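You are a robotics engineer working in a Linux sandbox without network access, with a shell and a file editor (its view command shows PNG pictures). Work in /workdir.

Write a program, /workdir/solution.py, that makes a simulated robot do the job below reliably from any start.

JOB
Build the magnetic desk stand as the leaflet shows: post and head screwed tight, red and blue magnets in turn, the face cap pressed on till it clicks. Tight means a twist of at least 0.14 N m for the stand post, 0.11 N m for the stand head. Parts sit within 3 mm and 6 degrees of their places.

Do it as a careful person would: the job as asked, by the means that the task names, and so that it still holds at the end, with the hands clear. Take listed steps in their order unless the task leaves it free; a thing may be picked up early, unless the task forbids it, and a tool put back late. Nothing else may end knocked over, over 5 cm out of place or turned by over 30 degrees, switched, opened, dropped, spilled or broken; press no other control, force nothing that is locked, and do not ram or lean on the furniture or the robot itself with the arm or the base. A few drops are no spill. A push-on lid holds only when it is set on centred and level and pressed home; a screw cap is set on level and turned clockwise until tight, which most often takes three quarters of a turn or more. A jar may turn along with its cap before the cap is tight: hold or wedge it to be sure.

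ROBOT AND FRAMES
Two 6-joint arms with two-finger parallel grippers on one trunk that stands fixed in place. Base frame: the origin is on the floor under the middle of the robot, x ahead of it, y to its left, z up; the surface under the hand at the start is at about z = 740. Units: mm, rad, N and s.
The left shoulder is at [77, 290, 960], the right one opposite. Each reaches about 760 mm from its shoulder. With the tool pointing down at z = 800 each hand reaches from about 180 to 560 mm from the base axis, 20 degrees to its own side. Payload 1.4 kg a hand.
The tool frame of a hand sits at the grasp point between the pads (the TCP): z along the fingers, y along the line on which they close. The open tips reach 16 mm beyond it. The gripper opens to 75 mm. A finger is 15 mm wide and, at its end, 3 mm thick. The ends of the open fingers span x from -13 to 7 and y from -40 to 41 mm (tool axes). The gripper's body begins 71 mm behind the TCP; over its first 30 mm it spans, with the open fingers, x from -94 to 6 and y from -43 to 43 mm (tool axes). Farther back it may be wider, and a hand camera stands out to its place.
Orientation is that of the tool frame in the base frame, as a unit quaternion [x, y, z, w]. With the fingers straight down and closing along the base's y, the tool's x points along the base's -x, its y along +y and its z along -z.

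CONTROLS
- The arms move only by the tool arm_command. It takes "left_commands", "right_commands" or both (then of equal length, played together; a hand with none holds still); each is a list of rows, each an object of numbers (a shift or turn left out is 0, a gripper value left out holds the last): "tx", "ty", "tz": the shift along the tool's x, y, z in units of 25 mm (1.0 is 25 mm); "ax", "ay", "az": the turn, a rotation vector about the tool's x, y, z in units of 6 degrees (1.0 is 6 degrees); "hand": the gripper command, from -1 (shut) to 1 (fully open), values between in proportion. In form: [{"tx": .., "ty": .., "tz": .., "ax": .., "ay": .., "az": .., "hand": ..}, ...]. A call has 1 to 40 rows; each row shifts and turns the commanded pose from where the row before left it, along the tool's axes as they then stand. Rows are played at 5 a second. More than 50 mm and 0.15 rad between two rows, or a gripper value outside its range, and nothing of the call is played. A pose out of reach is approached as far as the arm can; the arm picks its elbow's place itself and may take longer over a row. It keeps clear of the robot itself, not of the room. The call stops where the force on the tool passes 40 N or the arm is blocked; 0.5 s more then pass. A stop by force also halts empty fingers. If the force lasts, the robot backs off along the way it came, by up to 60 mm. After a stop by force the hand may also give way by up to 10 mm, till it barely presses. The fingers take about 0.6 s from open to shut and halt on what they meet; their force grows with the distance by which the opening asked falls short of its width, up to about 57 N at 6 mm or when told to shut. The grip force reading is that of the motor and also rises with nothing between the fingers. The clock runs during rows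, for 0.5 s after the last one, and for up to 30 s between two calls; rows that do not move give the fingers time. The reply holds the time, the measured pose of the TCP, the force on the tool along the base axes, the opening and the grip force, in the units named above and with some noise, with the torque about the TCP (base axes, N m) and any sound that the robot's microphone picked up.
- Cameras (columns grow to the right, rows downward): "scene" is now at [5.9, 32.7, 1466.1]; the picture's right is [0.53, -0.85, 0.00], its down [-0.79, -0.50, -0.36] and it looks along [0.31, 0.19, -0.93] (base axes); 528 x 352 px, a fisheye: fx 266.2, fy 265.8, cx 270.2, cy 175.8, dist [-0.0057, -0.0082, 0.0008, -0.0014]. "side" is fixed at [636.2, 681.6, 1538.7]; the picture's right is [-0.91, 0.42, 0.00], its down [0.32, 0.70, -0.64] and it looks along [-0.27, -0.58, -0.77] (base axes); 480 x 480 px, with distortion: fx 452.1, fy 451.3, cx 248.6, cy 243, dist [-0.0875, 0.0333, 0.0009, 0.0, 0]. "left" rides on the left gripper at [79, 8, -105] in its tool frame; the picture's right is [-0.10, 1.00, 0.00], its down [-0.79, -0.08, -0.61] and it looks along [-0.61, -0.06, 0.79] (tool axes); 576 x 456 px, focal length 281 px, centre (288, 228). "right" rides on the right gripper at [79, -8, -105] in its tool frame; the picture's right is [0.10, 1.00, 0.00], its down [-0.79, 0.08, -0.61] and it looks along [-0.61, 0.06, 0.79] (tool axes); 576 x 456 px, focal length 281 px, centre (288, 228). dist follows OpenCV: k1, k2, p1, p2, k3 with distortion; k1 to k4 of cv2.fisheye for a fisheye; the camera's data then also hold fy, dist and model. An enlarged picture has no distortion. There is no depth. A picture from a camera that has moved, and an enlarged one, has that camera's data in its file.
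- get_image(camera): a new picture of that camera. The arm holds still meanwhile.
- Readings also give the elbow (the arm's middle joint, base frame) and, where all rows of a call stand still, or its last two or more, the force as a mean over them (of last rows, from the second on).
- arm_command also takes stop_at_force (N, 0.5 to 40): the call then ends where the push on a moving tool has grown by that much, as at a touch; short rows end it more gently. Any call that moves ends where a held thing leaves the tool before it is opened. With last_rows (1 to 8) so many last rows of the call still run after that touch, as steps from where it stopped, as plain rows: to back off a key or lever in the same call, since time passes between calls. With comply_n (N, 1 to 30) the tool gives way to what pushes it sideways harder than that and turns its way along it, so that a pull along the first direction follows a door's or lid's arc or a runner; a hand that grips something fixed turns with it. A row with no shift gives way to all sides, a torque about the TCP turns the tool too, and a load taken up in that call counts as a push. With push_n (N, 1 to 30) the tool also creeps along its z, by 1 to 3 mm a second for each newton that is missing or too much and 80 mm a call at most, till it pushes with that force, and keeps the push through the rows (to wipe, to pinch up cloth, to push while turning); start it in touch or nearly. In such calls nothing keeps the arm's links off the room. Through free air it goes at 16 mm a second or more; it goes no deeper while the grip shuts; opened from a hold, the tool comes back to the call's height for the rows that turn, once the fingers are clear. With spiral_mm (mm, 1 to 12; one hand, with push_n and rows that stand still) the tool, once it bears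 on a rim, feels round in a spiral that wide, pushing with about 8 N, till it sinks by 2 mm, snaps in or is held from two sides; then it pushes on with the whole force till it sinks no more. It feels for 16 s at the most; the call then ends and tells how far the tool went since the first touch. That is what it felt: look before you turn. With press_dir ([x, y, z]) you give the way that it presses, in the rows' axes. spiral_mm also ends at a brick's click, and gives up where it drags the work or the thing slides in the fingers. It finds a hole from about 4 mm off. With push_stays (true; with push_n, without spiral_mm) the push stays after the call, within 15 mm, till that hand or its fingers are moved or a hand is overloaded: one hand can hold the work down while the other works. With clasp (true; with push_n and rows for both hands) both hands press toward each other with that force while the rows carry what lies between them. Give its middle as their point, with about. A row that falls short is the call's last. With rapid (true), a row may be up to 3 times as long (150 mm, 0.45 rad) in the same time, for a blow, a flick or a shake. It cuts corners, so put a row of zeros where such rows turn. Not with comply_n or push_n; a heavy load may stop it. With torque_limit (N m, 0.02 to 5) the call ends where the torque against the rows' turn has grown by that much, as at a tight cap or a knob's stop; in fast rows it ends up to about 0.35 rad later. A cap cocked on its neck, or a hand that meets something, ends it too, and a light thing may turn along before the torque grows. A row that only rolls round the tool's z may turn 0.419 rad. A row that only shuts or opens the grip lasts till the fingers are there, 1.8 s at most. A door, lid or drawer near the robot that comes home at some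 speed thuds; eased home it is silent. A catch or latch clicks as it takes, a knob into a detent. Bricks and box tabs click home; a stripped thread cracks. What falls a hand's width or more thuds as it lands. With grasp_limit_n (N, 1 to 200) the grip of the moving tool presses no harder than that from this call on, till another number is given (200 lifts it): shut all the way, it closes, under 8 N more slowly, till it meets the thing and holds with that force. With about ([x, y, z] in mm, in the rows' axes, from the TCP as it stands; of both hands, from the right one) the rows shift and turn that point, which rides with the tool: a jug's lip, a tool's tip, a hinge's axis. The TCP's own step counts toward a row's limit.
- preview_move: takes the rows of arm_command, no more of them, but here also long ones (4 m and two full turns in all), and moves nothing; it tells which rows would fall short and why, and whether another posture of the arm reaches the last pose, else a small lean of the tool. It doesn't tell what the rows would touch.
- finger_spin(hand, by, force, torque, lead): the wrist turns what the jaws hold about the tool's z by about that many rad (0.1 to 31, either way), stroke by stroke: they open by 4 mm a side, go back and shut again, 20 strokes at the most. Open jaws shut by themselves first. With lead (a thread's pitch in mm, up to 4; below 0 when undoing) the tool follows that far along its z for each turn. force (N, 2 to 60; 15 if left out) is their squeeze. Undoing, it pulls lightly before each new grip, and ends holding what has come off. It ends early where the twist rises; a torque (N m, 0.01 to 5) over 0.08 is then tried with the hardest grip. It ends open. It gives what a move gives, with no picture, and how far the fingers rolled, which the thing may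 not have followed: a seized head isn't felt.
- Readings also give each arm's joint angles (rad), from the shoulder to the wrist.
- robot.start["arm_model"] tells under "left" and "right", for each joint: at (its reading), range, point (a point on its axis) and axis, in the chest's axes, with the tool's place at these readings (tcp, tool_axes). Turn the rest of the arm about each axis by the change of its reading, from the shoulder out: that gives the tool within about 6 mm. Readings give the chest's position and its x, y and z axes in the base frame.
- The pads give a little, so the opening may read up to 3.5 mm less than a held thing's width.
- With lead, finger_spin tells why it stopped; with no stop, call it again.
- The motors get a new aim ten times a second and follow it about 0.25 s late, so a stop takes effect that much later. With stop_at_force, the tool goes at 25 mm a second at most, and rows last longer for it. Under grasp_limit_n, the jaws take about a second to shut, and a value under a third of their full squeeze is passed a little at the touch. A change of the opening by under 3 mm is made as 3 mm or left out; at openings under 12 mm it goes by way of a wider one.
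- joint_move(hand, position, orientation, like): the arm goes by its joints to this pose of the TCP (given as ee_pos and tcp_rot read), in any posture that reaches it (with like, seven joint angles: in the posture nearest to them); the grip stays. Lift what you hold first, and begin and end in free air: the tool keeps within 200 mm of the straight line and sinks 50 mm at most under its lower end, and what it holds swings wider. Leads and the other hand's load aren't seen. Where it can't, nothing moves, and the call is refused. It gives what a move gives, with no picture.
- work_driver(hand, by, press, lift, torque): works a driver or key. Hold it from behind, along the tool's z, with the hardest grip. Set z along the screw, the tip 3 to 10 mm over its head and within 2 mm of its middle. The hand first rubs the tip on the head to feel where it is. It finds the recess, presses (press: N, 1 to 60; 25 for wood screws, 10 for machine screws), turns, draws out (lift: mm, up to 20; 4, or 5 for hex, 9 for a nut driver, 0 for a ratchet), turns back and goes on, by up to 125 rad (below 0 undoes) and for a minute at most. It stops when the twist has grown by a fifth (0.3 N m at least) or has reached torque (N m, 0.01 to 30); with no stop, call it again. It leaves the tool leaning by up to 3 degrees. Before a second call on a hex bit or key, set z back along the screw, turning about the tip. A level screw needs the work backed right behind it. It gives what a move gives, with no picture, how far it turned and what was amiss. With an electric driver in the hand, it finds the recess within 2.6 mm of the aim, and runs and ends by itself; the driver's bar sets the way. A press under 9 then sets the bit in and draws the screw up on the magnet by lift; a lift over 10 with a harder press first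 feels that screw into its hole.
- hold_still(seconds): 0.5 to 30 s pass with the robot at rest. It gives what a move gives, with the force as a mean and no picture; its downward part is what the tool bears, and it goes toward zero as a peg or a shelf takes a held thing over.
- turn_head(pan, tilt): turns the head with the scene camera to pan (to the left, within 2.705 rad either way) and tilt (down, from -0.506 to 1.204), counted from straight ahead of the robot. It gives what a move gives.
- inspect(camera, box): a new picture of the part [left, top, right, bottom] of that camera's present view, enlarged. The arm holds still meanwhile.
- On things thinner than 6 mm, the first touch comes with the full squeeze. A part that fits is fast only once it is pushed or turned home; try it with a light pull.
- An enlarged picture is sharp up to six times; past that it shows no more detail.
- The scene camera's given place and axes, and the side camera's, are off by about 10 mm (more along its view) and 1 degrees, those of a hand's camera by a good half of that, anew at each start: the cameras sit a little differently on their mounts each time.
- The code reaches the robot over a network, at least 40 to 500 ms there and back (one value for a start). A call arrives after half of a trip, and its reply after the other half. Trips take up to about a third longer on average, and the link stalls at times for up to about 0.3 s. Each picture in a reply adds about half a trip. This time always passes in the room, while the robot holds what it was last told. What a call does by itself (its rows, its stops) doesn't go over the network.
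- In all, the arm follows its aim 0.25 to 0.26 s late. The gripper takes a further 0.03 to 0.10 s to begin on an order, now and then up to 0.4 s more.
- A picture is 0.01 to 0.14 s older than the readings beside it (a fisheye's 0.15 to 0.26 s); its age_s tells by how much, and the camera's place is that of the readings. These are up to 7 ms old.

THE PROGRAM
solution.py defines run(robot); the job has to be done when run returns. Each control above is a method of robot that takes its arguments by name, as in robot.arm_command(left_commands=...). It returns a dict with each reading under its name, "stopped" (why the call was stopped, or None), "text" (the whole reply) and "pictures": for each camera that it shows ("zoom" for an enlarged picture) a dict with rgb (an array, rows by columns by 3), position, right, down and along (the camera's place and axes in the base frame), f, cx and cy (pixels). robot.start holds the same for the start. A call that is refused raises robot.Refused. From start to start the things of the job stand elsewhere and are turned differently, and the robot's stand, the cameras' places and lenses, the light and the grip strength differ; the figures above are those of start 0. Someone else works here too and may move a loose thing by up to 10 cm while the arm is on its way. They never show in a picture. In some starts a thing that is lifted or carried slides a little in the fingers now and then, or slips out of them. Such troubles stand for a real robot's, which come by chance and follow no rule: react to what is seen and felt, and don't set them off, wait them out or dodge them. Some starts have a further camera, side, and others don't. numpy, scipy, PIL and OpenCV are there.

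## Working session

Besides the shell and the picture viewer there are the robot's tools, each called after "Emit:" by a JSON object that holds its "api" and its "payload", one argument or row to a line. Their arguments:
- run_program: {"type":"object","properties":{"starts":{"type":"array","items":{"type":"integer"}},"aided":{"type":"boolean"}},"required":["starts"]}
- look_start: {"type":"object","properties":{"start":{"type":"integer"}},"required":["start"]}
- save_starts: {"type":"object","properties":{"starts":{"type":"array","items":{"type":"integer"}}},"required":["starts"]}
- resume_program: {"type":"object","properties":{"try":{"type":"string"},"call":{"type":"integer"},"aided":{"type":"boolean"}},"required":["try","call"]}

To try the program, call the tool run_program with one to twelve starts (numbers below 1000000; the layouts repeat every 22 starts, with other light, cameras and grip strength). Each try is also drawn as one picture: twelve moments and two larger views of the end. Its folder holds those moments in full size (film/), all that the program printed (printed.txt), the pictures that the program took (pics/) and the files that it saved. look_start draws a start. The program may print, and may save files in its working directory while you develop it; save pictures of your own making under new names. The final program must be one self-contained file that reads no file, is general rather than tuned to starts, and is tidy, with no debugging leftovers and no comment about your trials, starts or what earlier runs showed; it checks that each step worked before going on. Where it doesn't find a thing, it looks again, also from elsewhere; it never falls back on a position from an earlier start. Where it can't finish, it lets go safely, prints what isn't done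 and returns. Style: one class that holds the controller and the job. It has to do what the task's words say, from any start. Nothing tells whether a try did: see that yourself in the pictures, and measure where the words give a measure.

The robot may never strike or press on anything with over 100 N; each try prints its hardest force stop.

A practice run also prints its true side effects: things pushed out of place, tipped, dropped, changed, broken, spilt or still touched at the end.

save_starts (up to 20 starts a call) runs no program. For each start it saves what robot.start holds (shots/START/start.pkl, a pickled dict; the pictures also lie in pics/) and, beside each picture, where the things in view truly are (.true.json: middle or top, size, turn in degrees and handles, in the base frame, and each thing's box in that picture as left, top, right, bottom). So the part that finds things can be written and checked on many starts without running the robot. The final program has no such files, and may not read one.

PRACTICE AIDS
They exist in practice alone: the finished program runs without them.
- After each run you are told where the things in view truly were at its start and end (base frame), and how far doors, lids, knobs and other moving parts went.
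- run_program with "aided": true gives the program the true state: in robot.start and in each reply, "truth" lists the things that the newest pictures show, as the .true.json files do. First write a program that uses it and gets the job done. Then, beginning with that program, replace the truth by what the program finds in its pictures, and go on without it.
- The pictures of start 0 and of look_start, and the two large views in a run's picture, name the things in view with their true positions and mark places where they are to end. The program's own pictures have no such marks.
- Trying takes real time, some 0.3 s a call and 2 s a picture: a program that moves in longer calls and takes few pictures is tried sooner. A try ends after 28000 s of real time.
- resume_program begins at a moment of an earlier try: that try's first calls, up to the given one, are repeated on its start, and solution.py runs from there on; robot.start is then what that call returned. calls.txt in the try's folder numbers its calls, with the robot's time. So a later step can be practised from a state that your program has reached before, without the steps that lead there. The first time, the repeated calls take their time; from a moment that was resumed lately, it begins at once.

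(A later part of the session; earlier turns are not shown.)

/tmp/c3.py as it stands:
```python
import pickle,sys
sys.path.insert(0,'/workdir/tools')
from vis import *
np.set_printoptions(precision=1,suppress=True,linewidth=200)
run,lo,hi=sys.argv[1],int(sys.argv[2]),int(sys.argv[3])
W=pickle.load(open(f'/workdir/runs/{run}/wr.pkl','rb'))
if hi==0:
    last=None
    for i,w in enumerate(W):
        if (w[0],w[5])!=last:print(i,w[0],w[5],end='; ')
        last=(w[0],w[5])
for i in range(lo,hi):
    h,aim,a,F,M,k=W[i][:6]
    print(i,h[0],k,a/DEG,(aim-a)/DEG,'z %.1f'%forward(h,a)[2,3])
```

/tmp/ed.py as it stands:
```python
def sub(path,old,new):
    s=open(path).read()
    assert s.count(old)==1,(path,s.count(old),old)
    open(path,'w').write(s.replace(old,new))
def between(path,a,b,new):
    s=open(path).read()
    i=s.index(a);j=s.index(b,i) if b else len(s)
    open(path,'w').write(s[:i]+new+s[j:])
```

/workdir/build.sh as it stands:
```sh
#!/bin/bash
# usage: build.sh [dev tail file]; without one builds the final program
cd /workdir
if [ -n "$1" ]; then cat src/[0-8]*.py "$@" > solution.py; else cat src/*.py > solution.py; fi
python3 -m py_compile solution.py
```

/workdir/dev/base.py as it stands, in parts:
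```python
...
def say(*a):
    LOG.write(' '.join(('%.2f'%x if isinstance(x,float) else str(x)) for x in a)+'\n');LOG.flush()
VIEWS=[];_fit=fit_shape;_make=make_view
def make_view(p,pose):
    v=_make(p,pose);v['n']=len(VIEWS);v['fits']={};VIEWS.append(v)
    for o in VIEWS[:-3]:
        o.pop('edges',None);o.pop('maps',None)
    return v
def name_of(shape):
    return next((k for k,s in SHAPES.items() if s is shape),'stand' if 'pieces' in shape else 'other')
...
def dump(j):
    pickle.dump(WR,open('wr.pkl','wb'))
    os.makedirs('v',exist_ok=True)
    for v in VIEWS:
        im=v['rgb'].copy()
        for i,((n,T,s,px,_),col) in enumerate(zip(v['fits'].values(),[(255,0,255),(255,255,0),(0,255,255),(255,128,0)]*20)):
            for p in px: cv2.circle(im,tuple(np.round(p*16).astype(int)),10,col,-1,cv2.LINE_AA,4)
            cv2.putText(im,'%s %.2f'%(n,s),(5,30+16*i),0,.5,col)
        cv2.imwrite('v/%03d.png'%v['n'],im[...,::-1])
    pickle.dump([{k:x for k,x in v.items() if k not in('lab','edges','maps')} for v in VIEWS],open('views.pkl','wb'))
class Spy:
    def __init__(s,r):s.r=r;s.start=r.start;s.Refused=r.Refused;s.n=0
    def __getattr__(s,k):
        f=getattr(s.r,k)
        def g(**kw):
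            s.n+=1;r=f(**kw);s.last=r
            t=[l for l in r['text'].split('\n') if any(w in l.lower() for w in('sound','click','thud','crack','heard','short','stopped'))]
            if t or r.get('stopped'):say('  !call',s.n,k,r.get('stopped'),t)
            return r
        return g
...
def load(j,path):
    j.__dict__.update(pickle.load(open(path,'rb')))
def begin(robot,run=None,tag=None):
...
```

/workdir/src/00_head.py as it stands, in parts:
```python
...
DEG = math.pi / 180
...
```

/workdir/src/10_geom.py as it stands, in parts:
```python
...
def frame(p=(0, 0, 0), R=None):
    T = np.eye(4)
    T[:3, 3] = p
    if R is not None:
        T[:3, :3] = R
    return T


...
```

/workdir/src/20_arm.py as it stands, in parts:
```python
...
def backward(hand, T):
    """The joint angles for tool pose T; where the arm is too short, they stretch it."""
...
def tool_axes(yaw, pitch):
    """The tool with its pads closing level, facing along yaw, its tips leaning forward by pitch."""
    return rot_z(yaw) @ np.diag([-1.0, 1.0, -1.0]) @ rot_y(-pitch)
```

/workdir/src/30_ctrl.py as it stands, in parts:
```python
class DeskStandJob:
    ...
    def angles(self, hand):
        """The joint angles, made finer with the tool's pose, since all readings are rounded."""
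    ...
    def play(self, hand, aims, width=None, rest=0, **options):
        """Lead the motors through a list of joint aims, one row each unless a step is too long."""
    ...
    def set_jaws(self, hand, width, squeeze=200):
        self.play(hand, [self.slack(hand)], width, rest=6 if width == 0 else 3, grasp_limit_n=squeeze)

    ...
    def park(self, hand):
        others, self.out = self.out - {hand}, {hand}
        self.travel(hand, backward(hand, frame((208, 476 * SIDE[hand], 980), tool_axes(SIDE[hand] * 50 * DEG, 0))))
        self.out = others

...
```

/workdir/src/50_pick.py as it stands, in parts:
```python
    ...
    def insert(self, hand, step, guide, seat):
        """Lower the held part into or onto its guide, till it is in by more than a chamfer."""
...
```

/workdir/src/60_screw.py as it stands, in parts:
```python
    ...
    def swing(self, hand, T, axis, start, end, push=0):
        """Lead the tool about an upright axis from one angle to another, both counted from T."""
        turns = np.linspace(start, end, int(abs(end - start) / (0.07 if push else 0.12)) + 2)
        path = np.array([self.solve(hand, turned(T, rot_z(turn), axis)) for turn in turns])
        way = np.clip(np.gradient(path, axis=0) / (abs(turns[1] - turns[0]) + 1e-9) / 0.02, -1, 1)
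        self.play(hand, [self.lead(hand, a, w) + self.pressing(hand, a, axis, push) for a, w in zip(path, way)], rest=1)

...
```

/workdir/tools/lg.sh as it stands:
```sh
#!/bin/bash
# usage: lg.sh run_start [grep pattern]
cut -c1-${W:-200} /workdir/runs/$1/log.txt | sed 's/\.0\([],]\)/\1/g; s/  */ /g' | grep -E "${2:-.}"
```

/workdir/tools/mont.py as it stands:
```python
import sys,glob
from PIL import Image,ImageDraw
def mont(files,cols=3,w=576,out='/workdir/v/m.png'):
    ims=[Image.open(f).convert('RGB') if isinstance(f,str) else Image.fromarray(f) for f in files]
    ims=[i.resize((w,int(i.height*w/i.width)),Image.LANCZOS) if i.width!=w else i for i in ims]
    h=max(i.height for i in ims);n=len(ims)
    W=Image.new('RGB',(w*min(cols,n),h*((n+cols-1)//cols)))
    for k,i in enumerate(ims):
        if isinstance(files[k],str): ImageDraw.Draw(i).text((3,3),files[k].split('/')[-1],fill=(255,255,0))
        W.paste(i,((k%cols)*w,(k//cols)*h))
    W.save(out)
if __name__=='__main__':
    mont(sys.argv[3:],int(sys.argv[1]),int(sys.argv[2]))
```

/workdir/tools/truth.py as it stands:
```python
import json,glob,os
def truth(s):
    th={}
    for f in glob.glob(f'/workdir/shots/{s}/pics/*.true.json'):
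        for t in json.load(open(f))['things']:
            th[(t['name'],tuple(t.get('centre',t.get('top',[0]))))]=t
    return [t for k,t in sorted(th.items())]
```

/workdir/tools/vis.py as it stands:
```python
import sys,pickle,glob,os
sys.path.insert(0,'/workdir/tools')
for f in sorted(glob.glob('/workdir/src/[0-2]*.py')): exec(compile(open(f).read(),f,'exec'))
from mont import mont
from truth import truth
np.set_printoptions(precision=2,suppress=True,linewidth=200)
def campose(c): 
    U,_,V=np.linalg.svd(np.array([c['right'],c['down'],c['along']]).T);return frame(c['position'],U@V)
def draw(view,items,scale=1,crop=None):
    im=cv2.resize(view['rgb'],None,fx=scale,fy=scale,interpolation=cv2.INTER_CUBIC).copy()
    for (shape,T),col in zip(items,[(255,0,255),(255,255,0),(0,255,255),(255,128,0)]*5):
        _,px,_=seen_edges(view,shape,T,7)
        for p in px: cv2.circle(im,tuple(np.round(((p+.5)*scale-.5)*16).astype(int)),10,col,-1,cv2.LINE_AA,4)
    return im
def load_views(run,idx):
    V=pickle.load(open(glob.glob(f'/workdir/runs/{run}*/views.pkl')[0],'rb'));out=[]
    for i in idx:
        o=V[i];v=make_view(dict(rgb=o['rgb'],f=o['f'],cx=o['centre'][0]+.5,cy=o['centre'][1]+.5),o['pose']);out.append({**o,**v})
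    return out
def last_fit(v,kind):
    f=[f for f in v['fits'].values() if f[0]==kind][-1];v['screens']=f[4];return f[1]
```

```bash
cd /workdir && cp /tmp/ed.py /tmp/c3.py tools/; W=190 tools/lg.sh 030_start0 'stroke|TROUBLE|trim|wiggle|PICK|SITS False|PRESS|!call' | sed 's/ calls .*#/ #/' | head -90
```

```text
PICK ballast left cost 8.68 pitch 15 lean 0 at [427. 199. 752.] # 82
 wiggle 5 ballast sank 0.3 of 2.5 [-3.1, 1.4, 6]
SITS False ballast v28 stand 0.75 foot 0.75 ballast 0.34 [ 0.15 -0.84 -0.61 0.31 0.12 -0.12] foot [497.9 62.56] -0.26 [([479, 50, 780], -90, 0)]
PICK ballast left cost 8.62 pitch 10 lean 0 at [362. 200. 752.] # 133
PICK cover left cost 4.50 pitch 10 lean 0 at [548. 387. 752.] # 167
 wiggle 1 cover sank 5.3 of 5.0 [-1.4, 2.1, 1.9]
 wiggle 5 cover sank 0.0 of 4.4 [-0.1, 0, 5.9]
 wiggle 5 cover sank 0.4 of 5.0 [-0.8, -0.5, 2.9]
 wiggle 5 cover sank 1.1 of 5.0 [0.1, 0.2, 3.6]
TROUBLE the cover does not go in v45 cover 0.60 stand 0.81 foot 0.81
PICK cover left cost 5.50 pitch 10 lean 0 at [417. 201. 752.] # 244
 wiggle 5 cover sank 0.6 of 5.0 [-3.4, 2.4, 4]
 wiggle 5 cover sank 0.7 of 5.0 [-3.5, 1.8, 5.1]
 wiggle 5 cover sank 12.8 of 5.0 [-1, 1, 0.3]
PICK ring left cost 11.49 pitch 10 lean 0 at [383. 331. 751.] # 318
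 wiggle 1 ring sank 5.6 of 5.0 [-0.6, 0.2, 2.3]
 wiggle 5 ring sank 10.0 of 4.5 [-1.5, 1.4, 1.6]
PICK post left cost 0.33 pitch 15 lean 0 at [532. 199. 752.] # 352
strokes 13.50 left [ 15. 21.66 -78.34]
strokes 3.00 right [30. 84.69 -5.31]
 stroke 100 p11 6 /12 F [-1.4, 2.2, 10.3] e [-2.7 -0.9 -3.1 -0.2 0.8 0.5] left 4.5 [([479, 50, 850], 160, 0)] [([479, 50, 780], -90, 0)] # 380
 stroke 100 p11 8 /12 F [-2, 2.3, 11.2] e [-3.1 -0.1 -1.5 -0.2 0.9 0.5] left 4.1 [([478, 50, 849], 60, 0)] [([478, 49, 780], -90, 0)] # 388
 stroke 100 p11 10 /12 F [-3.2, 1.2, 9.2] e [-3.3 0.1 -4.6 0. 1.3 0.5] left 3.8 [([478, 50, 849], -39, 0)] [([478, 49, 780], -91, 0)] # 397
 stroke 100 p11 8 /12 F [-1.5, 1.3, 9.2] e [-3.2 -1.2 -2.1 -0.7 0.8 0.5] left 3.3 [([476, 49, 849], -139, 0)] [([476, 49, 780], -93, 0)] # 405
 stroke 100 p11 9 /12 F [-3.7, 0.3, 8] e [-5. -0.1 -5.2 -0.1 1.3 0.4] left 3.0 [([474, 49, 848], 121, 0)] [([474, 49, 780], -96, 0)] # 414
 stroke 100 p11 7 /13 F [-2.2, 1.2, 8.9] e [-4. -0.1 -3.8 -0.3 1.2 0.3] left 2.7 [([473, 49, 848], 21, 0)] [([473, 49, 780], -97, 0)] # 427
 stroke 100 p11 3 /13 F [-3.7, 1.6, 8.6] e [-4.6 -0.3 -3.2 -0.2 1.3 0.2] left 2.4 [([471, 48, 848], -80, 0)] [([471, 48, 780], -100, 0)] # 437
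 stroke 100 p11 4 /13 F [-2.2, 0.6, 8.6] e [-4.5 0.1 -3.1 -0.3 1.3 0.1] left 2.4 [([469, 48, 847], -180, 0)] [([469, 48, 780], -102, 0)] # 445
 stroke 100 p11 3 /12 F [-2.6, 0.6, 8] e [-3.7 1.3 -3.9 0.1 1.3 -0.2] left 1.7 [([468, 47, 847], 80, 0)] [([468, 47, 780], -104, 0)] # 454
 stroke 100 p11 5 /12 F [-2.6, 2, 9.4] e [-4.6 1.1 -1.5 -0.5 1.1 0.2] left 1.6 [([466, 47, 846], -20, 0)] [([466, 47, 780], -105, 0)] # 464
 stroke 100 p11 6 /12 F [-3.1, 1.2, 7] e [-6.9 1.7 -5.8 0.2 2. -0. ] left 1.1 [([462, 48, 847], -121, 1)] [([461, 48, 781], -112, 1)] # 478
 stroke 100 p11 8 8 10 10 5 8 2 6 6 /12 F [-4.6, 0, 8.9] e [-10.2 2.2 -2. 0.3 2.3 0. ] left 1.0 [([452, 50, 847], 139, 1)] [([451, 49, 781], -127, 1)] # 494
 stroke 100 p11 10 7 8 7 3 4 10 4 3 /12 F [-3.9, 0.6, 10.4] e [-10.5 0.9 -1.1 -0.2 2.2 0.2] left 0.8 [([442, 51, 846], 39, 1)] [([441, 50, 781], -140, 1)] # 512
 trim 12 False [-2.49 1.35 -0.51]
 stroke 100 p11 4 8 10 6 3 3 6 2 5 /12 F [-2.8, 0.5, 8.1] e [-10.7 3.4 -2.9 0.6 2.7 0.1] left 0.5 [([432, 52, 846], -62, 1)] [([430, 51, 781], -155, 1)] # 539
 trim 12 False [-9.88 7.43 2.6 ]
 stroke 100 p11 7 5 7 6 4 4 7 16 17 /12 F [-2.8, 2.5, 9.2] e [-10.2 12. -1.1 2.6 2.1 1.3] left 0.3 [([423, 59, 845], -159, 0)] [([423, 59, 780], -155, 0)] # 566
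 trim 12 False [-14.85 10.94 -0.96]
 stroke 15 p22 20 21 25 29 31 /29 F [2, -0.2, 15.6] e [-21.5 8.4 -5.9 0.4 5.5 2.3] left 0.1 [([418, 62, 845], -171, 0)] [([418, 62, 780], -156, 0)] # 589
PICK head right cost 2.30 pitch 20 lean 0 at [558. -80. 752.] # 606
strokes 15.00 left [ 10. 19.29 -80.71]
strokes 8.50 right [25. 94.99 -5.01]
 stroke 100 p11 7 /12 F [-2.1, 1.2, 7.5] e [-4.3 -0. -2.1 0.1 1.1 0.2] left 4.8 [([418, 65, 899], 57, 1)] [([416, 65, 781], -161, 1)] # 637
 stroke 100 p11 1 /12 F [-2.1, 0.3, 11.4] e [-3.5 -1.1 -1.2 0. 0.9 0.3] left 4.4 [([416, 68, 899], -42, 2)] [([413, 67, 781], -166, 1)] # 646
 stroke 100 p11 11 /12 F [-0.3, 0, 11.2] e [-3.2 -1.5 -1.1 0. 0.9 0.1] left 4.4 [([413, 70, 899], -142, 1)] [([411, 69, 781], -170, 1)] # 656
 stroke 100 p11 7 /12 F [-0.6, -1.4, 11.3] e [-3.1 -0.5 0.2 -0. 0.8 0.4] left 4.0 [([411, 72, 898], 119, 2)] [([408, 71, 781], -175, 2)] # 664
 stroke 100 p11 10 /12 F [-1.6, -0.6, 11.2] e [-3.6 -1.2 0.3 0.1 0.9 0.5] left 3.4 [([408, 73, 898], 20, 1)] [([406, 73, 781], -178, 1)] # 673
 stroke 100 p11 4 /12 F [-1.6, -0.7, 11.6] e [-3.1 -1.4 0.7 -0.4 0.8 0.2] left 3.3 [([406, 76, 898], -80, 2)] [([403, 75, 781], 177, 2)] # 682
 stroke 100 p11 3 /12 F [0.3, -1.4, 11.8] e [-3.9 -2. 0.2 -0.2 0.8 0.3] left 3.0 [([403, 77, 897], -179, 1)] [([402, 76, 781], 175, 1)] # 691
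 stroke 100 p11 4 /12 F [-0.6, -1.2, 10.7] e [-3.7 -2. 0.5 -0.2 0.8 0.2] left 2.3 [([402, 78, 897], 81, 1)] [([400, 78, 781], 172, 1)] # 700
 stroke 100 p11 9 /12 F [0, 0.2, 11.3] e [-3.2 -1.3 0.9 -0. 0.6 0.4] left 2.1 [([400, 80, 897], -18, 1)] [([398, 79, 781], 168, 1)] # 708
 stroke 100 p11 7 /12 F [-0.7, -1.1, 10.3] e [-3.4 -0.3 -2.9 0. 1.2 0.6] left 1.5 [([399, 84, 897], -117, 2)] [([395, 82, 782], 162, 2)] # 716
 stroke 100 p11 4 /12 F [0.7, -1.4, 10] e [-3.2 -1.1 -1.8 -0. 0.8 0.5] left 1.5 [([395, 85, 896], 144, 2)] [([391, 84, 782], 156, 2)] # 724
 stroke 100 p11 3 /12 F [-0.5, -0.9, 9.6] e [-4. -1.2 -1.2 0. 0.9 0.5] left 1.6 [([391, 87, 896], 44, 2)] [([388, 86, 781], 150, 1)] # 733
 stroke 100 p11 9 7 6 7 4 5 7 5 7 /12 F [-0.9, -1.3, 11.4] e [-4.4 0.2 -0.2 0.1 1.1 0.6] left 1.0 [([386, 91, 896], -55, 2)] [([383, 90, 781], 142, 2)] # 749
 stroke 100 p11 5 6 5 4 5 2 4 5 5 /12 F [-0.9, -0.5, 11.7] e [-4.3 -0.7 0.8 0.1 1. 0.5] left 0.7 [([382, 94, 896], -154, 2)] [([377, 93, 782], 132, 2)] # 766
 stroke 100 p11 5 6 10 5 6 5 9 7 6 /11 F [0.4, -0.5, 10.4] e [-4.4 0.9 -1.2 0.4 1.4 0.4] left 0.3 [([375, 99, 896], 106, 3)] [([370, 97, 782], 120, 3)] # 784
 stroke 24 p11 13 17 /12 F [-0.2, -2.3, 11.4] e [-6.9 0.7 0. 0.7 2. 0.5] left 0.3 [([363, 101, 895], 83, 2)] [([362, 98, 781], 111, 2)] # 794
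 stroke 30 p22 12 17 18 17 22 22 25 24 23 30 /26 F [2.7, -1, 19] e [-3.6 -2.1 -1.8 -1.4 2.1 2.3] left -0.6 [([361, 97, 894], 56, 0)] [([361, 97, 780], 110, 0)] # 814
PICK red left cost 11.51 pitch 15 lean 0 at [426. -54. 752.] # 830
PICK red right cost 14.98 pitch 25 lean 0 at [ 414. -202. 752.] # 868
PICK red left cost 18.37 pitch 30 lean 0 at [624. 77. 740.] # 903
PICK blue left cost 26.30 pitch 15 lean 0 at [313. -91. 752.] # 929
PICK blue right cost 28.08 pitch 20 lean 0 at [452. -94. 752.] # 960
 wiggle 5 blue sank 4.0 of 4.0 [0.4, 0.4, 2.9]
PICK blue right cost 30.39 pitch 20 lean 0 at [ 354. -201. 752.] # 992
PICK cap right cost 4.18 pitch 20 lean 0 at [ 586. -230. 752.] # 1023
SITS False cap v158 stand 0.81 head 0.82 cap 0.25 [ 0.16 -0.14 0.46 -0.34 -1.46 0.01] foot [380.76 112.15] 1.05 [([361, 97, 780], 110, 0)]
SITS False cap v159 stand 0.73 head 0.73 cap 0.25 [ 0.05 -0.26 0.18 -0.11 -0.08 -0. ] foot [380.08 112.1 ] 1.01 [([361, 97, 780], 110, 0)]
SITS False cap v160 stand 0.77 head 0.78 cap 0.28 [ 0.42 -0.44 -0.06 0.05 -1.15 0.29] foot [377.95 113.2 ] 6.22 [([361, 97, 780], 110, 0)]
TROUBLE the cap does not sit right v160 stand 0.77 head 0.78 cap 0.28
TROUBLE the cap is not where it was v163 cap 0.10
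TROUBLE the cap is not where it was v170 cap 0.08
TROUBLE the cap is not where it was v173 cap 0.09
TROUBLE the stand is not seen v175 other 0.97 stand 0.34
TROUBLE the stand is not seen v177 other 0.97 stand 0.34
TROUBLE the stand is not seen v177 other 0.97 stand 0.34
```

```bash
cd /workdir && W=170 tools/lg.sh 030_start6 'TROUBLE|trim|wiggle|PICK|SITS False|PRESS|!call|SETDOWN' | sed 's/ calls .*#/ #/' | head -60; tail -3 runs/030_start6/log.txt | cut -c1-200; tail -3 runs/030_start6/calls.txt; cat runs/030_start6/printed.txt | tail -5
```

```text
PICK ballast left cost 12.96 pitch 30 lean 0 at [506. 222. 752.] # 74
PICK ballast left cost 9.38 pitch 20 lean 0 at [441. 222. 752.] # 110
 trim 12 False [0.89 0.19 0.88]
PICK cover left cost 7.69 pitch 25 lean 0 at [563. 435. 754.] # 150
 wiggle 4 cover sank 10.8 of 5.0 [-0.2, -0.3, 1.4]
 wiggle 5 cover sank 13.1 of 3.7 [1.4, -1.1, 0.2]
PICK ring left cost 13.93 pitch 25 lean 0 at [461. 352. 751.] # 186
 wiggle 1 ring sank 6.4 of 5.0 [-1.9, 1.4, 2.6]
 wiggle 5 ring sank 9.8 of 4.6 [-1.9, 0.7, 2.1]
PICK post left cost 3.96 pitch 25 lean 0 at [611. 223. 752.] # 227
PICK head left cost 11.13 pitch 40 lean 0 at [591. -37. 752.] # 427
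PICK red left cost 16.13 pitch 30 lean 0 at [454. -50. 752.] # 632
PICK red left cost 24.36 pitch 40 lean 0 at [ 497. -179. 752.] # 659
 trim 12 False [ 1.05 -0.36 11.06]
 trim 12 False [ 1.48 -0.6 2.46]
PICK red left cost 57.23 pitch -45 lean 0 at [382. 143. 746.] # 707
SETDOWN left [455.85 246.85 752. ] # 714
PICK red left cost 16.64 pitch 30 lean 0 at [456. 245. 752.] # 732
 wiggle 1 red sank 3.0 of 3.0 [-4.4, 2, 3.1]
PICK blue left cost 34.90 pitch 35 lean 0 at [ 437. -179. 752.] # 764
 wiggle 1 blue sank 2.9 of 2.5 [-3.5, 1.4, 4.5]
TROUBLE the blue is not where it was v124 red 0.35
 trim 12 False [ 0.24 -0.85 1.98]
PICK blue left cost 64.81 pitch -50 lean -12 at [385. 33. 746.] # 824
SETDOWN left [455.81 246.73 753.22] # 831
PICK blue left cost 41.89 pitch 35 lean 0 at [457. 248. 752.] # 850
 wiggle 5 blue sank 2.4 of 2.7 [-3.4, 0.2, 3.8]
PICK blue right cost 40.23 pitch 50 lean 0 at [ 672. -105. 752.] # 890
SETDOWN right [455.85 246.85 752. ] # 897
PICK blue left cost 40.99 pitch 30 lean 0 at [457. 248. 752.] # 914
 wiggle 5 blue sank 3.1 of 3.5 [-1.1, 1, 4.3]
TROUBLE the cap is not where it was v146 cap 0.15
 release blue z 148.5 [-3.9, 1.9, 2.8]
SITS True blue v145 stand 0.62 head 0.73 red 0.65 [-0.18  0.04  0.31  0.03 -0.18  0.  ] foot [584.35  85.8 ] -0.27 [([583.0, 98.0, 780.0], -96.0, 0)]
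TROUBLE the cap is not where it was v146 cap 0.15
950 1908.7 s inspect
951 1908.9 s inspect
952 1909.4 s inspect
```

```bash
cd /workdir && python3 tools/c3.py 030_start0 0 0; echo; python3 - <<'E'
import pickle,sys
sys.path.insert(0,'/workdir/tools')
from vis import *
np.set_printoptions(precision=1,suppress=True,linewidth=200)
W=pickle.load(open('/workdir/runs/030_start0/wr.pkl','rb'))
i0=max(i for i,w in enumerate(W) if w[5]=='post');i1=min(i for i,w in enumerate(W) if w[5]=='head')
for i in list(range(i0+1,i0+22))+list(range(i1-95,i1-12)):
    h,aim,a,F,M,k=W[i][:6]
    print(i,(str(a/DEG)+str((aim-a)/DEG)).replace('  ',' ').replace('  ',' '),'%.0f'%F[2])
E
```

```text
0 left None; 2 right None; 24 left None; 54 left ballast; 82 left None; 96 left ballast; 114 left None; 124 left cover; 174 left None; 185 left cover; 238 left None; 248 left ring; 264 left None; 274 left post; 284 left None; 479 right None; 488 right head; 501 right None; 504 left None; 670 left red; 687 left None; 690 right None; 702 right red; 716 right None; 719 left None; 731 left red; 741 left None; 751 left blue; 761 left None; 764 right None; 776 right blue; 792 right None; 801 right blue; 814 right None; 826 right cap; 843 right None; 853 left None; 865 right None; 869 left None; 873 right None; 877 left None; 
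284 [-32.7 43.9 63.3 53.9 3.4 -0.9][ 0.1 -2.3 -0. 0.3 -0.1 0.8] -1
285 [-32.7 37.3 63.1 59.6 3.4 -0.9][ 0.1 -1. 0. 0.9 -0. 0. ] -0
286 [-32.8 38.4 63.6 54.5 4.3 -2.4][ 0.2 1.2 1.1 -0.9 0.4 -0.8] 1
287 [-32.8 46.4 63.9 51.6 3.9 -3.4][ 0.2 1.6 -0.6 -0.1 -0.6 -0.7] -1
288 [-33.1 48.3 60. 59.5 14.7 -52.2][-0. 1.6 -1.3 0.9 0.5 -1.2] -0
289 [-33.1 48.3 59.9 59.7 14.4 -52.5][-0. -0.2 -0.1 -0.2 0.3 0.3] 0
290 [-33. 48.5 59.5 59.9 14.4 -52.5][-0.1 -0.5 0.2 -0.2 -0. -0. ] -1
291 [-33. 48.5 59.5 59.9 14.4 -52.5][-0.1 -0.3 -0.2 0. 0. 0. ] -0
292 [-33. 48.7 59.6 59.9 14.4 -52.5][-0.1 -0.5 -0.4 -0. 0. -0. ] 1
293 [-33. 48.7 59.6 59.9 14.3 -52.5][-0.1 -0.3 -0.3 0. 0.1 0. ] 1
294 [-32.8 48.4 61.2 57.4 -7.9 45.1][ 0.1 4.8 0.9 2.5 -2.4 0.8] 10
295 [-32.7 48.1 61. 57.5 -7.7 45.3][-0. 0. -0. -0.1 -0.2 -0.2] 3
296 [-32.8 48.1 61. 57.5 -7.6 45.3][ 0.1 -0.3 -0.2 -0. -0.1 -0. ] 0
297 [-32.9 48.2 60.5 59.4 14.6 -52.5][-0.2 1.7 -1.5 0.9 0.6 -1.1] -1
298 [-33. 48.1 60.4 59.5 13.8 -52.8][-0.2 -0.2 -0.1 -0.1 0.9 0.3] 0
299 [-33. 48.1 60.4 59.4 13.8 -52.8][-0.2 -0.3 -0.2 0.1 -0. 0. ] 0
300 [-32.8 48.3 61.1 57.7 -8. 45.1][-0. 5. 0.8 2.3 -2.3 0.7] 11
301 [-32.7 48. 60.9 57.8 -7.7 45.3][-0.1 0. -0. -0.1 -0.3 -0.2] 4
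302 [-32.8 48. 60.8 57.9 -7.6 45.3][ 0. -0.3 -0.1 -0.1 -0.1 0. ] 0
303 [-32.9 48.3 60.1 59.6 14.4 -52.1][-0.3 1.8 -1.3 0.7 0.9 -1.5] -1
304 [-32.9 48.8 60. 59.8 13.6 -52.4][-0.3 -0.8 -0.1 -0.2 0.8 0.3] -1
393 [-34.3 44.5 67.6 58.2 13. -54. ][-0.3 -0.3 -0.2 0. 0. -0. ] -1
394 [-34.6 40.7 74.4 51.1 10.9 -43.2][-0.4 2.7 1.3 1.4 -1.1 0.9] 9
395 [-34.6 40.5 74.9 49.3 8.4 -31.1][-0.3 2.3 2. 0.9 -0.9 0.6] 7
396 [-34.5 40.1 75.6 47.9 5.7 -19.4][-0.3 2.3 2.1 0.8 -0.9 0.6] 9
397 [-34.5 40. 76. 47.2 2.9 -7.8][-0.2 2.9 2.1 0.7 -0.9 0.7] 9
398 [-34.6 40. 76. 47.3 0. 3.8][-0.1 4.1 1. 1.6 -1.1 0.7] 9
399 [-34.6 40.2 75.8 47.9 -2.9 15.7][-0.1 5.3 0.3 2. -1.1 0.5] 9
400 [-34.7 40.7 75. 49.6 -5.4 27.5][ 0.1 5.2 0.4 1.6 -1.4 0.5] 9
401 [-34.7 41.2 74. 51.9 -7.8 39.5][ 0.2 5.2 0.3 1.4 -1.5 0.5] 9
402 [-34.7 41.4 73.8 52.6 -8.4 43.4][ 0.2 5.3 0.1 1.5 -1.6 0.6] 10
403 [-34.6 41.1 73.6 52.8 -8.2 43.7][ 0.1 0. -0. -0.2 -0.2 -0.3] 1
404 [-34.6 41. 73.6 53.6 -8.2 43.7][ 0. -0.2 -0.3 -0.8 -0. 0. ] -1
405 [-34.9 41. 72.4 54.9 14.5 -53.8][-0.1 2.8 -1.9 0.4 1. -1.6] -0
406 [-34.9 41.9 72.2 56.6 13.6 -54.3][-0.2 -1.2 0. -1.7 0.9 0.5] -0
407 [-34.9 41.9 72.3 56.8 12.6 -54.7][-0.2 -0.3 -0.4 -0.2 0.9 0.4] -0
408 [-34.8 41.9 72.3 56.9 12.5 -54.6][-0.2 -0.3 -0.2 -0.1 0.2 -0.1] -1
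409 [-34.9 41.9 72.3 57. 12.5 -54.6][-0.2 -0.2 -0.2 -0.1 -0. 0. ] -0
410 [-34.9 41.9 72.3 56.9 12.5 -54.6][-0.2 -0.3 -0.2 0.1 -0. -0. ] -1
411 [-34.8 41.9 72.3 57. 12.5 -54.6][-0.3 -0.3 -0.2 -0.1 0. -0. ] -1
412 [-34.8 41.9 72.3 56.7 12.5 -54.6][-0.2 -0.3 -0.2 0.3 0. 0. ] -0
413 [-34.8 41.9 72.7 56.1 12.5 -54.6][-0.2 -0.2 -0.7 0.6 -0. -0. ] 0
414 [-34.8 41.9 72.7 56. 12.5 -54.6][-0.3 -0.3 -0.2 0.2 -0. 0. ] -1
415 [-34.8 41.9 72.7 55.9 12.5 -54.6][-0.2 -0.3 -0.2 0.1 -0. 0. ] -0
416 [-34.8 41.9 72.7 55.7 12.5 -54.6][-0.3 -0.3 -0.3 0.2 0. -0. ] -1
417 [-34.8 41.9 72.7 55.9 12.5 -54.6][-0.2 -0.3 -0.2 -0.2 -0. 0. ] -1
418 [-34.9 41.9 72.7 55.8 12.3 -54.7][-0.2 -0.3 -0.2 0.2 0.2 0.1] 0
419 [-35.2 39. 77.8 50.1 10.5 -44. ][-0.4 2.3 1.4 0.9 -0.6 1. ] 7
420 [-35.2 38.3 79.2 47.6 8.2 -31.9][-0.3 2.4 1.2 1.2 -0.6 0.7] 7
421 [-35.3 38.2 79.4 46.9 5.6 -20. ][-0.2 2.1 1.8 0.3 -0.7 0.6] 6
422 [-35.3 38.1 79.8 46.2 2.9 -8.2][-0.1 2.7 1.7 0.1 -0.8 0.4] 7
423 [-35.3 38.1 79.8 46.1 0.2 3.2][-0. 3.8 0.7 1.1 -1.1 0.6] 8
424 [-35.3 38.5 79.2 47.2 -2.5 15. ][-0. 4.7 0.6 1.1 -1.3 0.5] 8
425 [-35.4 39. 78.3 48.8 -5. 26.8][ 0.1 4.7 0.8 0.8 -1.7 0.6] 8
426 [-35.4 39.3 77.8 50.5 -7.3 38.8][ 0.1 4.9 0.3 1.1 -1.8 0.5] 8
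427 [-35.3 39.9 76.8 51.8 -8. 43. ][ 0.1 4.6 0.8 0.5 -1.9 0.4] 8
428 [-35.2 39.6 76.7 52. -7.8 43.1][-0. -0. -0.1 -0.1 -0.2 -0.2] 1
429 [-35.2 39.6 76.7 52. -7.8 43.1][-0. -0.3 -0.2 -0. 0. 0. ] -0
430 [-35.5 39.4 75.2 54.4 14.6 -54.8][-0.2 2.3 -0.9 -0.5 0.9 -1.4] 0
431 [-35.5 40. 75.1 56.2 13.6 -55.2][-0.2 -0.9 -0.2 -1.8 1.1 0.4] 0
432 [-35.4 40. 75.1 56.2 12.5 -55.1][-0.3 -0.3 -0.3 0. 1.1 -0.1] -0
433 [-35.4 40. 75.2 55.9 12.4 -55.1][-0.3 -0.3 -0.2 0.3 0.1 0. ] 0
434 [-35.5 40. 75.2 56. 12.4 -55.1][-0.2 -0.3 -0.2 -0.1 0. 0. ] -0
435 [-35.5 40. 75.2 55.9 12.4 -55.1][-0.3 -0.3 -0.2 0.1 0. -0. ] -0
436 [-35.3 40. 75.2 56.2 12.3 -55.1][-0.4 -0.3 -0.3 -0.3 0. -0. ] -0
437 [-35.5 40. 75.2 56.4 12.4 -55.1][-0.2 -0.3 -0.2 -0.1 -0. 0. ] -0
438 [-35.5 40. 75.2 57.1 12.4 -55.1][-0.2 -0.3 -0.2 -0.8 -0. 0. ] -1
439 [-35.5 40. 75.2 57.5 12.4 -55.1][-0.2 -0.3 -0.2 -0.4 0. -0. ] 0
440 [-35.5 40. 75.2 57.8 12.6 -55.1][-0.2 -0.2 -0.3 -0.3 -0.2 -0. ] 0
441 [-35.5 40. 75.2 58.2 12.6 -55.1][-0.2 -0.3 -0.2 -0.5 0. 0. ] -1
442 [-35.5 40. 75.2 58. 12.6 -55.1][-0.3 -0.3 -0.3 0.2 -0. -0. ] 0
443 [-35.5 40. 75.1 58. 11.9 -55.1][-0.2 -0.2 -0.1 0. 0.7 0. ] 0
444 [-35.8 36.7 81.4 51. 10.4 -44.5][-0.5 2.5 1.4 -1.3 -0.4 0.7] 10
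445 [-35.9 36.4 81.9 49.3 8.5 -32.4][-0.4 2.2 1.9 -1.8 -0.8 0.5] 7
446 [-35.8 35.8 82.9 47.4 6.4 -20.7][-0.4 2.4 1.6 -1.5 -1.3 0.5] 7
447 [-35.9 35.8 83. 46.8 4.1 -9.1][-0.3 2.7 1.9 -1.9 -1.8 0.6] 9
448 [-35.9 35.9 83.1 46.6 1.6 2.7][-0.2 3.8 1.1 -1. -2.3 0.5] 8
449 [-35.7 35.9 83.2 46.8 -1. 14.6][-0.4 5. 0.1 0. -2.6 0.2] 8
450 [-35.8 36.4 82.3 48.2 -3.3 26.2][-0.3 5.1 0.3 -0.2 -3.2 0.4] 10
451 [-35.8 36.9 81.3 50.1 -5.3 37.9][-0.2 5. 0.4 -0.2 -3.7 0.7] 9
452 [-35.8 37.1 81. 50.8 -5.8 41.6][-0.1 5.1 0.3 -0.1 -4. 1. ] 9
453 [-35.7 36.9 80.8 51.2 -5.5 41.9][-0.3 -0. 0. -0.4 -0.3 -0.3] 1
454 [-35.7 36.9 80.8 52.1 -5.5 41.9][-0.3 -0.3 -0.2 -0.8 -0. -0. ] -2
455 [-35.8 36.1 81.9 46.1 7.9 -20.4][-0.5 1.8 -1.1 -0.5 1.1 -1.6] 0
456 [-35.9 36.6 81.8 48.1 7.9 -20.8][-0.5 -0.8 -0.2 -2. -0. 0.4] -0
457 [-35.9 36.6 81.9 48. 7.8 -20.8][-0.5 -0.3 -0.3 0.1 0.1 -0. ] 0
458 [-35.8 36.6 81.9 48.7 7.8 -20.7][-0.5 -0.3 -0.2 -0.7 0. -0.1] -1
459 [-35.9 36.6 81.9 48.9 7.8 -20.7][-0.5 -0.2 -0.2 -0.2 -0. -0. ] -1
460 [-35.9 36.6 81.9 48.9 7.8 -20.7][-0.5 -0.3 -0.2 0. 0. 0. ] -0
461 [-35.9 36.6 81.9 48.8 7.8 -20.7][-0.5 -0.3 -0.2 0. -0. -0. ] -0
462 [-35.9 36.6 81.9 48.6 7.8 -20.7][-0.5 -0.3 -0.2 0.2 -0. -0. ] -0
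463 [-35.8 36.6 81.9 48.7 7.8 -20.7][-0.5 -0.3 -0.2 -0.1 0. -0. ] 0
464 [-35.9 36.6 81.9 49.8 7.8 -20.7][-0.5 -0.3 -0.2 -1.1 -0. -0. ] -1
465 [-35.9 36.6 81.9 50. 7.8 -20.8][-0.5 -0.2 -0.2 -0.2 0. 0.1] -1
466 [-35.9 36.6 81.9 50.7 7.8 -20.6][-0.5 -0.3 -0.2 -0.7 0. -0.2] -0
467 [-35.8 36.6 81.9 51.3 7.7 -20.7][-0.5 -0.3 -0.2 -0.5 0.1 0.1] -0
468 [-36. 36.5 81.9 51.8 7. -20.6][-0.3 -0.1 -0.2 -0.6 0.7 -0.1] 1
469 [-35.7 34. 87.3 46.3 4.7 -19.3][-0.3 5. 3.4 -0.3 -2.5 0.6] 15
470 [-35.7 33.8 87.7 45.9 4.1 -16.7][-0.3 5.2 3.2 -0.1 -2.5 1. ] 17
471 [-35.7 33.7 87.9 45.5 3.6 -14.2][-0.2 5.5 3.1 0.1 -2.8 1.4] 14
472 [-35.7 33.7 87.9 45.4 3.1 -11.4][-0.3 5.7 3.1 0. -3. 1.5] 16
473 [-35.6 33.7 87.9 45.3 2.3 -8.8][-0.3 6. 3.1 -0. -2.9 1.8] 16
474 [-35.5 33.4 87.7 45.6 2.7 -8.6][-0.4 0.1 -0. -0.3 -0.4 -0.2] 2
475 [-35.5 33.4 87.7 46.6 2.8 -8.6][-0.4 -0.3 -0.2 -1. -0.1 0. ] -1
```

```bash
cd /workdir && rm -rf runs/0[0-2]*/v runs/0[0-2]*/views.pkl && du -sh runs && cat > /tmp/e3.py <<'E'
import sys;sys.path.insert(0,'/workdir/tools')
from ed import *
B='/workdir/dev/base.py'
between(B,'def make_view(p,pose):','def name_of','''os.makedirs('v',exist_ok=True)
def retire(v):
    if 'rgb' not in v:return
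    im=v['rgb'].copy()
    for i,((n,T,s,px,_),col) in enumerate(zip(v['fits'].values(),[(255,0,255),(255,255,0),(0,255,255),(255,128,0)]*20)):
        for p in px: cv2.circle(im,tuple(np.round(p*16).astype(int)),10,col,-1,cv2.LINE_AA,4)
        cv2.putText(im,'%s %.2f'%(n,s),(5,30+16*i),0,.5,col)
    cv2.imwrite('v/%03d.jpg'%v['n'],im[...,::-1])
    pickle.dump({**{k:x for k,x in v.items() if k not in('lab','edges','maps','rgb')},'png':cv2.imencode('.png',v['rgb'])[1]},open('v/%03d.pkl'%v['n'],'wb'))
    for k in('lab','edges','maps','rgb','screens'):v.pop(k,None)
def make_view(p,pose):
    v=_make(p,pose);v['n']=len(VIEWS);v['fits']={};VIEWS.append(v)
    for o in VIEWS[:-3]:retire(o)
    return v
''')
between(B,"    os.makedirs('v',exist_ok=True)\n    for v in VIEWS:",'class Spy','    for v in VIEWS:retire(v)\n')
E
python3 /tmp/e3.py; cat > dev/t10.py <<'E'
START=int(os.getcwd().split('start')[-1])
def run(robot):
    j=begin(robot);h='left';j.note_lag=lambda *a:0
    T=frame((430,120,930),tool_axes(-25*DEG,15*DEG));a=backward(h,T)
    j.park('right')
    def err(tag):
        e=[]
        for s in(1,-1,1,-1):
            j.play(h,[a+s*5*DEG],rest=2);j.play(h,[a+s*2.5*DEG,a],rest=4);e.append(j.angles(h)-a)
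        say(tag,np.mean(e,0)/DEG)
    err('start')
    if START==1:
        for v in(0.004,0.0004,0.00004):
            n={0.004:2,0.0004:15,0.00004:0}[v]
            for k in range(n):j.robot.arm_command(left_commands=[{'az':v}]*40)
            err('tiny az %g total %.2f'%(v,n*40*v*6))
        for k in range(15):j.robot.arm_command(left_commands=[{'az':.3004},{'az':-.2996}]*20)
        err('pairs 1.44')
    else:
        for r in range(4):
            for k in range(5):
                j.swing(h,T,T[:3,3],0 if k==0 else -50*DEG,50*DEG)
                if START==3:j.set_jaws(h,0)
                j.swing(h,T,T[:3,3],50*DEG,-50*DEG,1e-6)
                if START==3:j.set_jaws(h,44)
            err('swings')
E
./build.sh dev/base.py dev/t10.py
```

```text
359M	runs
```

Emit:
{"api": "run_program", "payload": {
  "starts": [1,2,3],
  "aided": true
}}

```text
start 1: the program ran to its end; ended at 372 s after 74 calls; force stops 0; side effects: none; picture: runs/031_start1/film.png
truly, at the start (base frame, mm): ballast weight middle [345.0, 235.0, 759.0], turned -87.0 degrees; ballast weight middle [410.0, 235.0, 759.0], turned -94.0 degrees; foot cover middle [512.0, 409.0, 764.0], turned 100.0 degrees; trim ring middle [365.0, 365.0, 757.0], turned -90.0 degrees; red magnet middle [337.0, -135.0, 758.0], turned -90.0 degrees; blue magnet middle [433.0, -108.0, 758.0], turned 5.0 degrees; red magnet middle [556.0, 24.0, 758.0], turned 118.0 degrees; blue magnet middle [478.0, -124.0, 758.0], turned -85.0 degrees; red magnet middle [400.0, -166.0, 758.0], turned -90.0 degrees; blue magnet middle [340.0, -166.0, 758.0], turned -90.0 degrees; stand post middle [515.0, 235.0, 800.0], turned -90.0 degrees; stand head middle [541.0, -53.0, 763.0], turned -108.0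 degrees; face cap middle [565.0, -218.0, 760.0], turned 143.0 degrees; desk stand pallet middle [440.0, 100.0, 751.0], turned -90.0 degrees; stand foot middle [480.0, 100.0, 780.0], turned -90.0 degrees
truly, at the end (base frame, mm): ballast weight middle [345.0, 235.0, 759.0], turned -87.0 degrees; ballast weight middle [410.0, 235.0, 759.0], turned -94.0 degrees; foot cover middle [512.0, 409.0, 764.0], turned 100.0 degrees; trim ring middle [365.0, 365.0, 757.0], turned -90.0 degrees; red magnet middle [337.0, -135.0, 758.0], turned -90.0 degrees; blue magnet middle [433.0, -108.0, 758.0], turned 5.0 degrees; red magnet middle [556.0, 24.0, 758.0], turned 118.0 degrees; blue magnet middle [478.0, -124.0, 758.0], turned -85.0 degrees; red magnet middle [400.0, -166.0, 758.0], turned -90.0 degrees; blue magnet middle [340.0, -166.0, 758.0], turned -90.0 degrees; stand post middle [515.0, 235.0, 800.0], turned -90.0 degrees; stand head middle [541.0, -53.0, 763.0], turned -108.0 degrees; face cap middle [565.0, -218.0, 760.0], turned 143.0 degrees; stand foot middle [480.0, 100.0, 780.0], turned -90.0 degrees; desk stand pallet middle [440.0, 100.0, 751.0], turned -90.0 degrees; desk stand leaflet middle [727.0, 130.0, 873.0], turned -85.0 degrees

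start 2: the program ran to its end; ended at 289 s after 82 calls; force stops 0; side effects: none; picture: runs/031_start2/film.png
truly, at the start (base frame, mm): ballast weight middle [295.0, 235.0, 759.0], turned -87.0 degrees; ballast weight middle [360.0, 235.0, 759.0], turned -94.0 degrees; foot cover middle [409.0, 428.0, 764.0], turned -118.0 degrees; trim ring middle [315.0, 365.0, 757.0], turned -90.0 degrees; red magnet middle [442.0, 176.0, 758.0], turned 128.0 degrees; blue magnet middle [247.0, 145.0, 758.0], turned -106.0 degrees; red magnet middle [299.0, -120.0, 758.0], turned -17.0 degrees; blue magnet middle [261.0, 15.0, 758.0], turned -84.0 degrees; red magnet middle [350.0, -166.0, 758.0], turned -90.0 degrees; blue magnet middle [290.0, -166.0, 758.0], turned -90.0 degrees; stand post middle [465.0, 235.0, 800.0], turned -90.0 degrees; stand head middle [221.0, 80.0, 755.0], turned 62.0 degrees; face cap middle [465.0, -165.0, 760.0], turned -90.0 degrees; stand foot middle [430.0, 100.0, 780.0], turned -90.0 degrees; desk stand pallet middle [390.0, 100.0, 751.0], turned -90.0 degrees; desk stand leaflet middle [708.0, 95.0, 873.0], turned -84.0 degrees
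truly, at the end (base frame, mm): ballast weight middle [295.0, 235.0, 759.0], turned -87.0 degrees; ballast weight middle [360.0, 235.0, 759.0], turned -94.0 degrees; foot cover middle [409.0, 428.0, 764.0], turned -118.0 degrees; trim ring middle [315.0, 365.0, 757.0], turned -90.0 degrees; red magnet middle [442.0, 176.0, 758.0], turned 128.0 degrees; blue magnet middle [247.0, 145.0, 758.0], turned -106.0 degrees; red magnet middle [299.0, -120.0, 758.0], turned -17.0 degrees; blue magnet middle [261.0, 15.0, 758.0], turned -84.0 degrees; blue magnet middle [290.0, -166.0, 758.0], turned -90.0 degrees; stand post middle [465.0, 235.0, 800.0], turned -90.0 degrees; stand head middle [221.0, 80.0, 755.0], turned 62.0 degrees; face cap middle [465.0, -165.0, 760.0], turned -90.0 degrees; stand foot middle [430.0, 100.0, 780.0], turned -90.0 degrees; desk stand pallet middle [390.0, 100.0, 751.0], turned -90.0 degrees; desk stand leaflet middle [708.0, 95.0, 873.0], turned -84.0 degrees

start 3: the program ran to its end; ended at 343 s after 122 calls; force stops 0; side effects: none; picture: runs/031_start3/film.png
truly, at the start (base frame, mm): ballast weight middle [345.0, 135.0, 759.0], turned -87.0 degrees; ballast weight middle [410.0, 135.0, 759.0], turned -94.0 degrees; foot cover middle [478.0, 293.0, 764.0], turned 71.0 degrees; trim ring middle [365.0, 265.0, 757.0], turned -90.0 degrees; red magnet middle [585.0, 34.0, 758.0], turned 152.0 degrees; blue magnet middle [335.0, 34.0, 758.0], turned 154.0 degrees; red magnet middle [508.0, -72.0, 758.0], turned -45.0 degrees; blue magnet middle [431.0, -132.0, 758.0], turned 158.0 degrees; red magnet middle [400.0, -266.0, 758.0], turned -90.0 degrees; blue magnet middle [340.0, -266.0, 758.0], turned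 -90.0 degrees; stand post middle [515.0, 135.0, 800.0], turned -90.0 degrees; stand head middle [486.0, -217.0, 763.0], turned 93.0 degrees; face cap middle [547.0, -291.0, 760.0], turned -90.0 degrees; desk stand pallet middle [440.0, 0.0, 751.0], turned -90.0 degrees; stand foot middle [480.0, 0.0, 780.0], turned -90.0 degrees
truly, at the end (base frame, mm): ballast weight middle [345.0, 135.0, 759.0], turned -87.0 degrees; ballast weight middle [410.0, 135.0, 759.0], turned -94.0 degrees; foot cover middle [478.0, 293.0, 764.0], turned 71.0 degrees; trim ring middle [365.0, 265.0, 757.0], turned -90.0 degrees; red magnet middle [585.0, 34.0, 758.0], turned 152.0 degrees; blue magnet middle [335.0, 34.0, 758.0], turned 154.0 degrees; red magnet middle [508.0, -72.0, 758.0], turned -45.0 degrees; blue magnet middle [431.0, -132.0, 758.0], turned 158.0 degrees; red magnet middle [400.0, -266.0, 758.0], turned -90.0 degrees; blue magnet middle [340.0, -266.0, 758.0], turned -90.0 degrees; stand post middle [515.0, 135.0, 800.0], turned -90.0 degrees; stand head middle [486.0, -217.0, 763.0], turned 93.0 degrees; face cap middle [547.0, -291.0, 760.0], turned -90.0 degrees; stand foot middle [480.0, 0.0, 780.0], turned -90.0 degrees; desk stand pallet middle [440.0, 0.0, 751.0], turned -90.0 degrees; desk stand leaflet middle [718.0, -1.0, 873.0], turned -87.0 degrees
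```

```bash
cd /workdir && cat runs/031_start*/log.txt | grep -v steer
```

```text
start [ 0.07  0.27 -0.13  0.09 -0.09  0.04]
tiny az 0.004 total 1.92 [-0.09  0.46 -0.1   0.05 -0.03  1.46]
tiny az 0.0004 total 1.44 [-0.07  0.31  0.04  0.01 -0.    1.54]
tiny az 4e-05 total 0.00 [-0.06  0.46 -0.26  0.1  -0.06  1.51]
pairs 1.44 [ 0.07  0.59 -0.57  0.44 -0.08  1.62]
start [ 0.12  0.44 -0.2   0.14 -0.04 -0.1 ]
swings [0.05 0.   0.03 0.05 0.11 0.03]
swings [ 0.16  0.04 -0.54  0.46  0.1   0.16]
swings [ 0.29  0.01 -0.92  0.58 -0.05  0.34]
swings [ 0.44 -0.17 -1.15  0.82 -0.02  0.52]
start [ 0.02  0.26  0.13 -0.05 -0.09  0.02]
swings [-0.02  0.15 -0.21  0.24  0.02  0.07]
swings [ 0.05 -0.04 -0.57  0.62  0.15  0.05]
swings [ 0.2  -0.07 -0.9   0.83  0.18  0.31]
swings [ 0.26 -0.28 -1.02  0.79  0.25  0.38]
```

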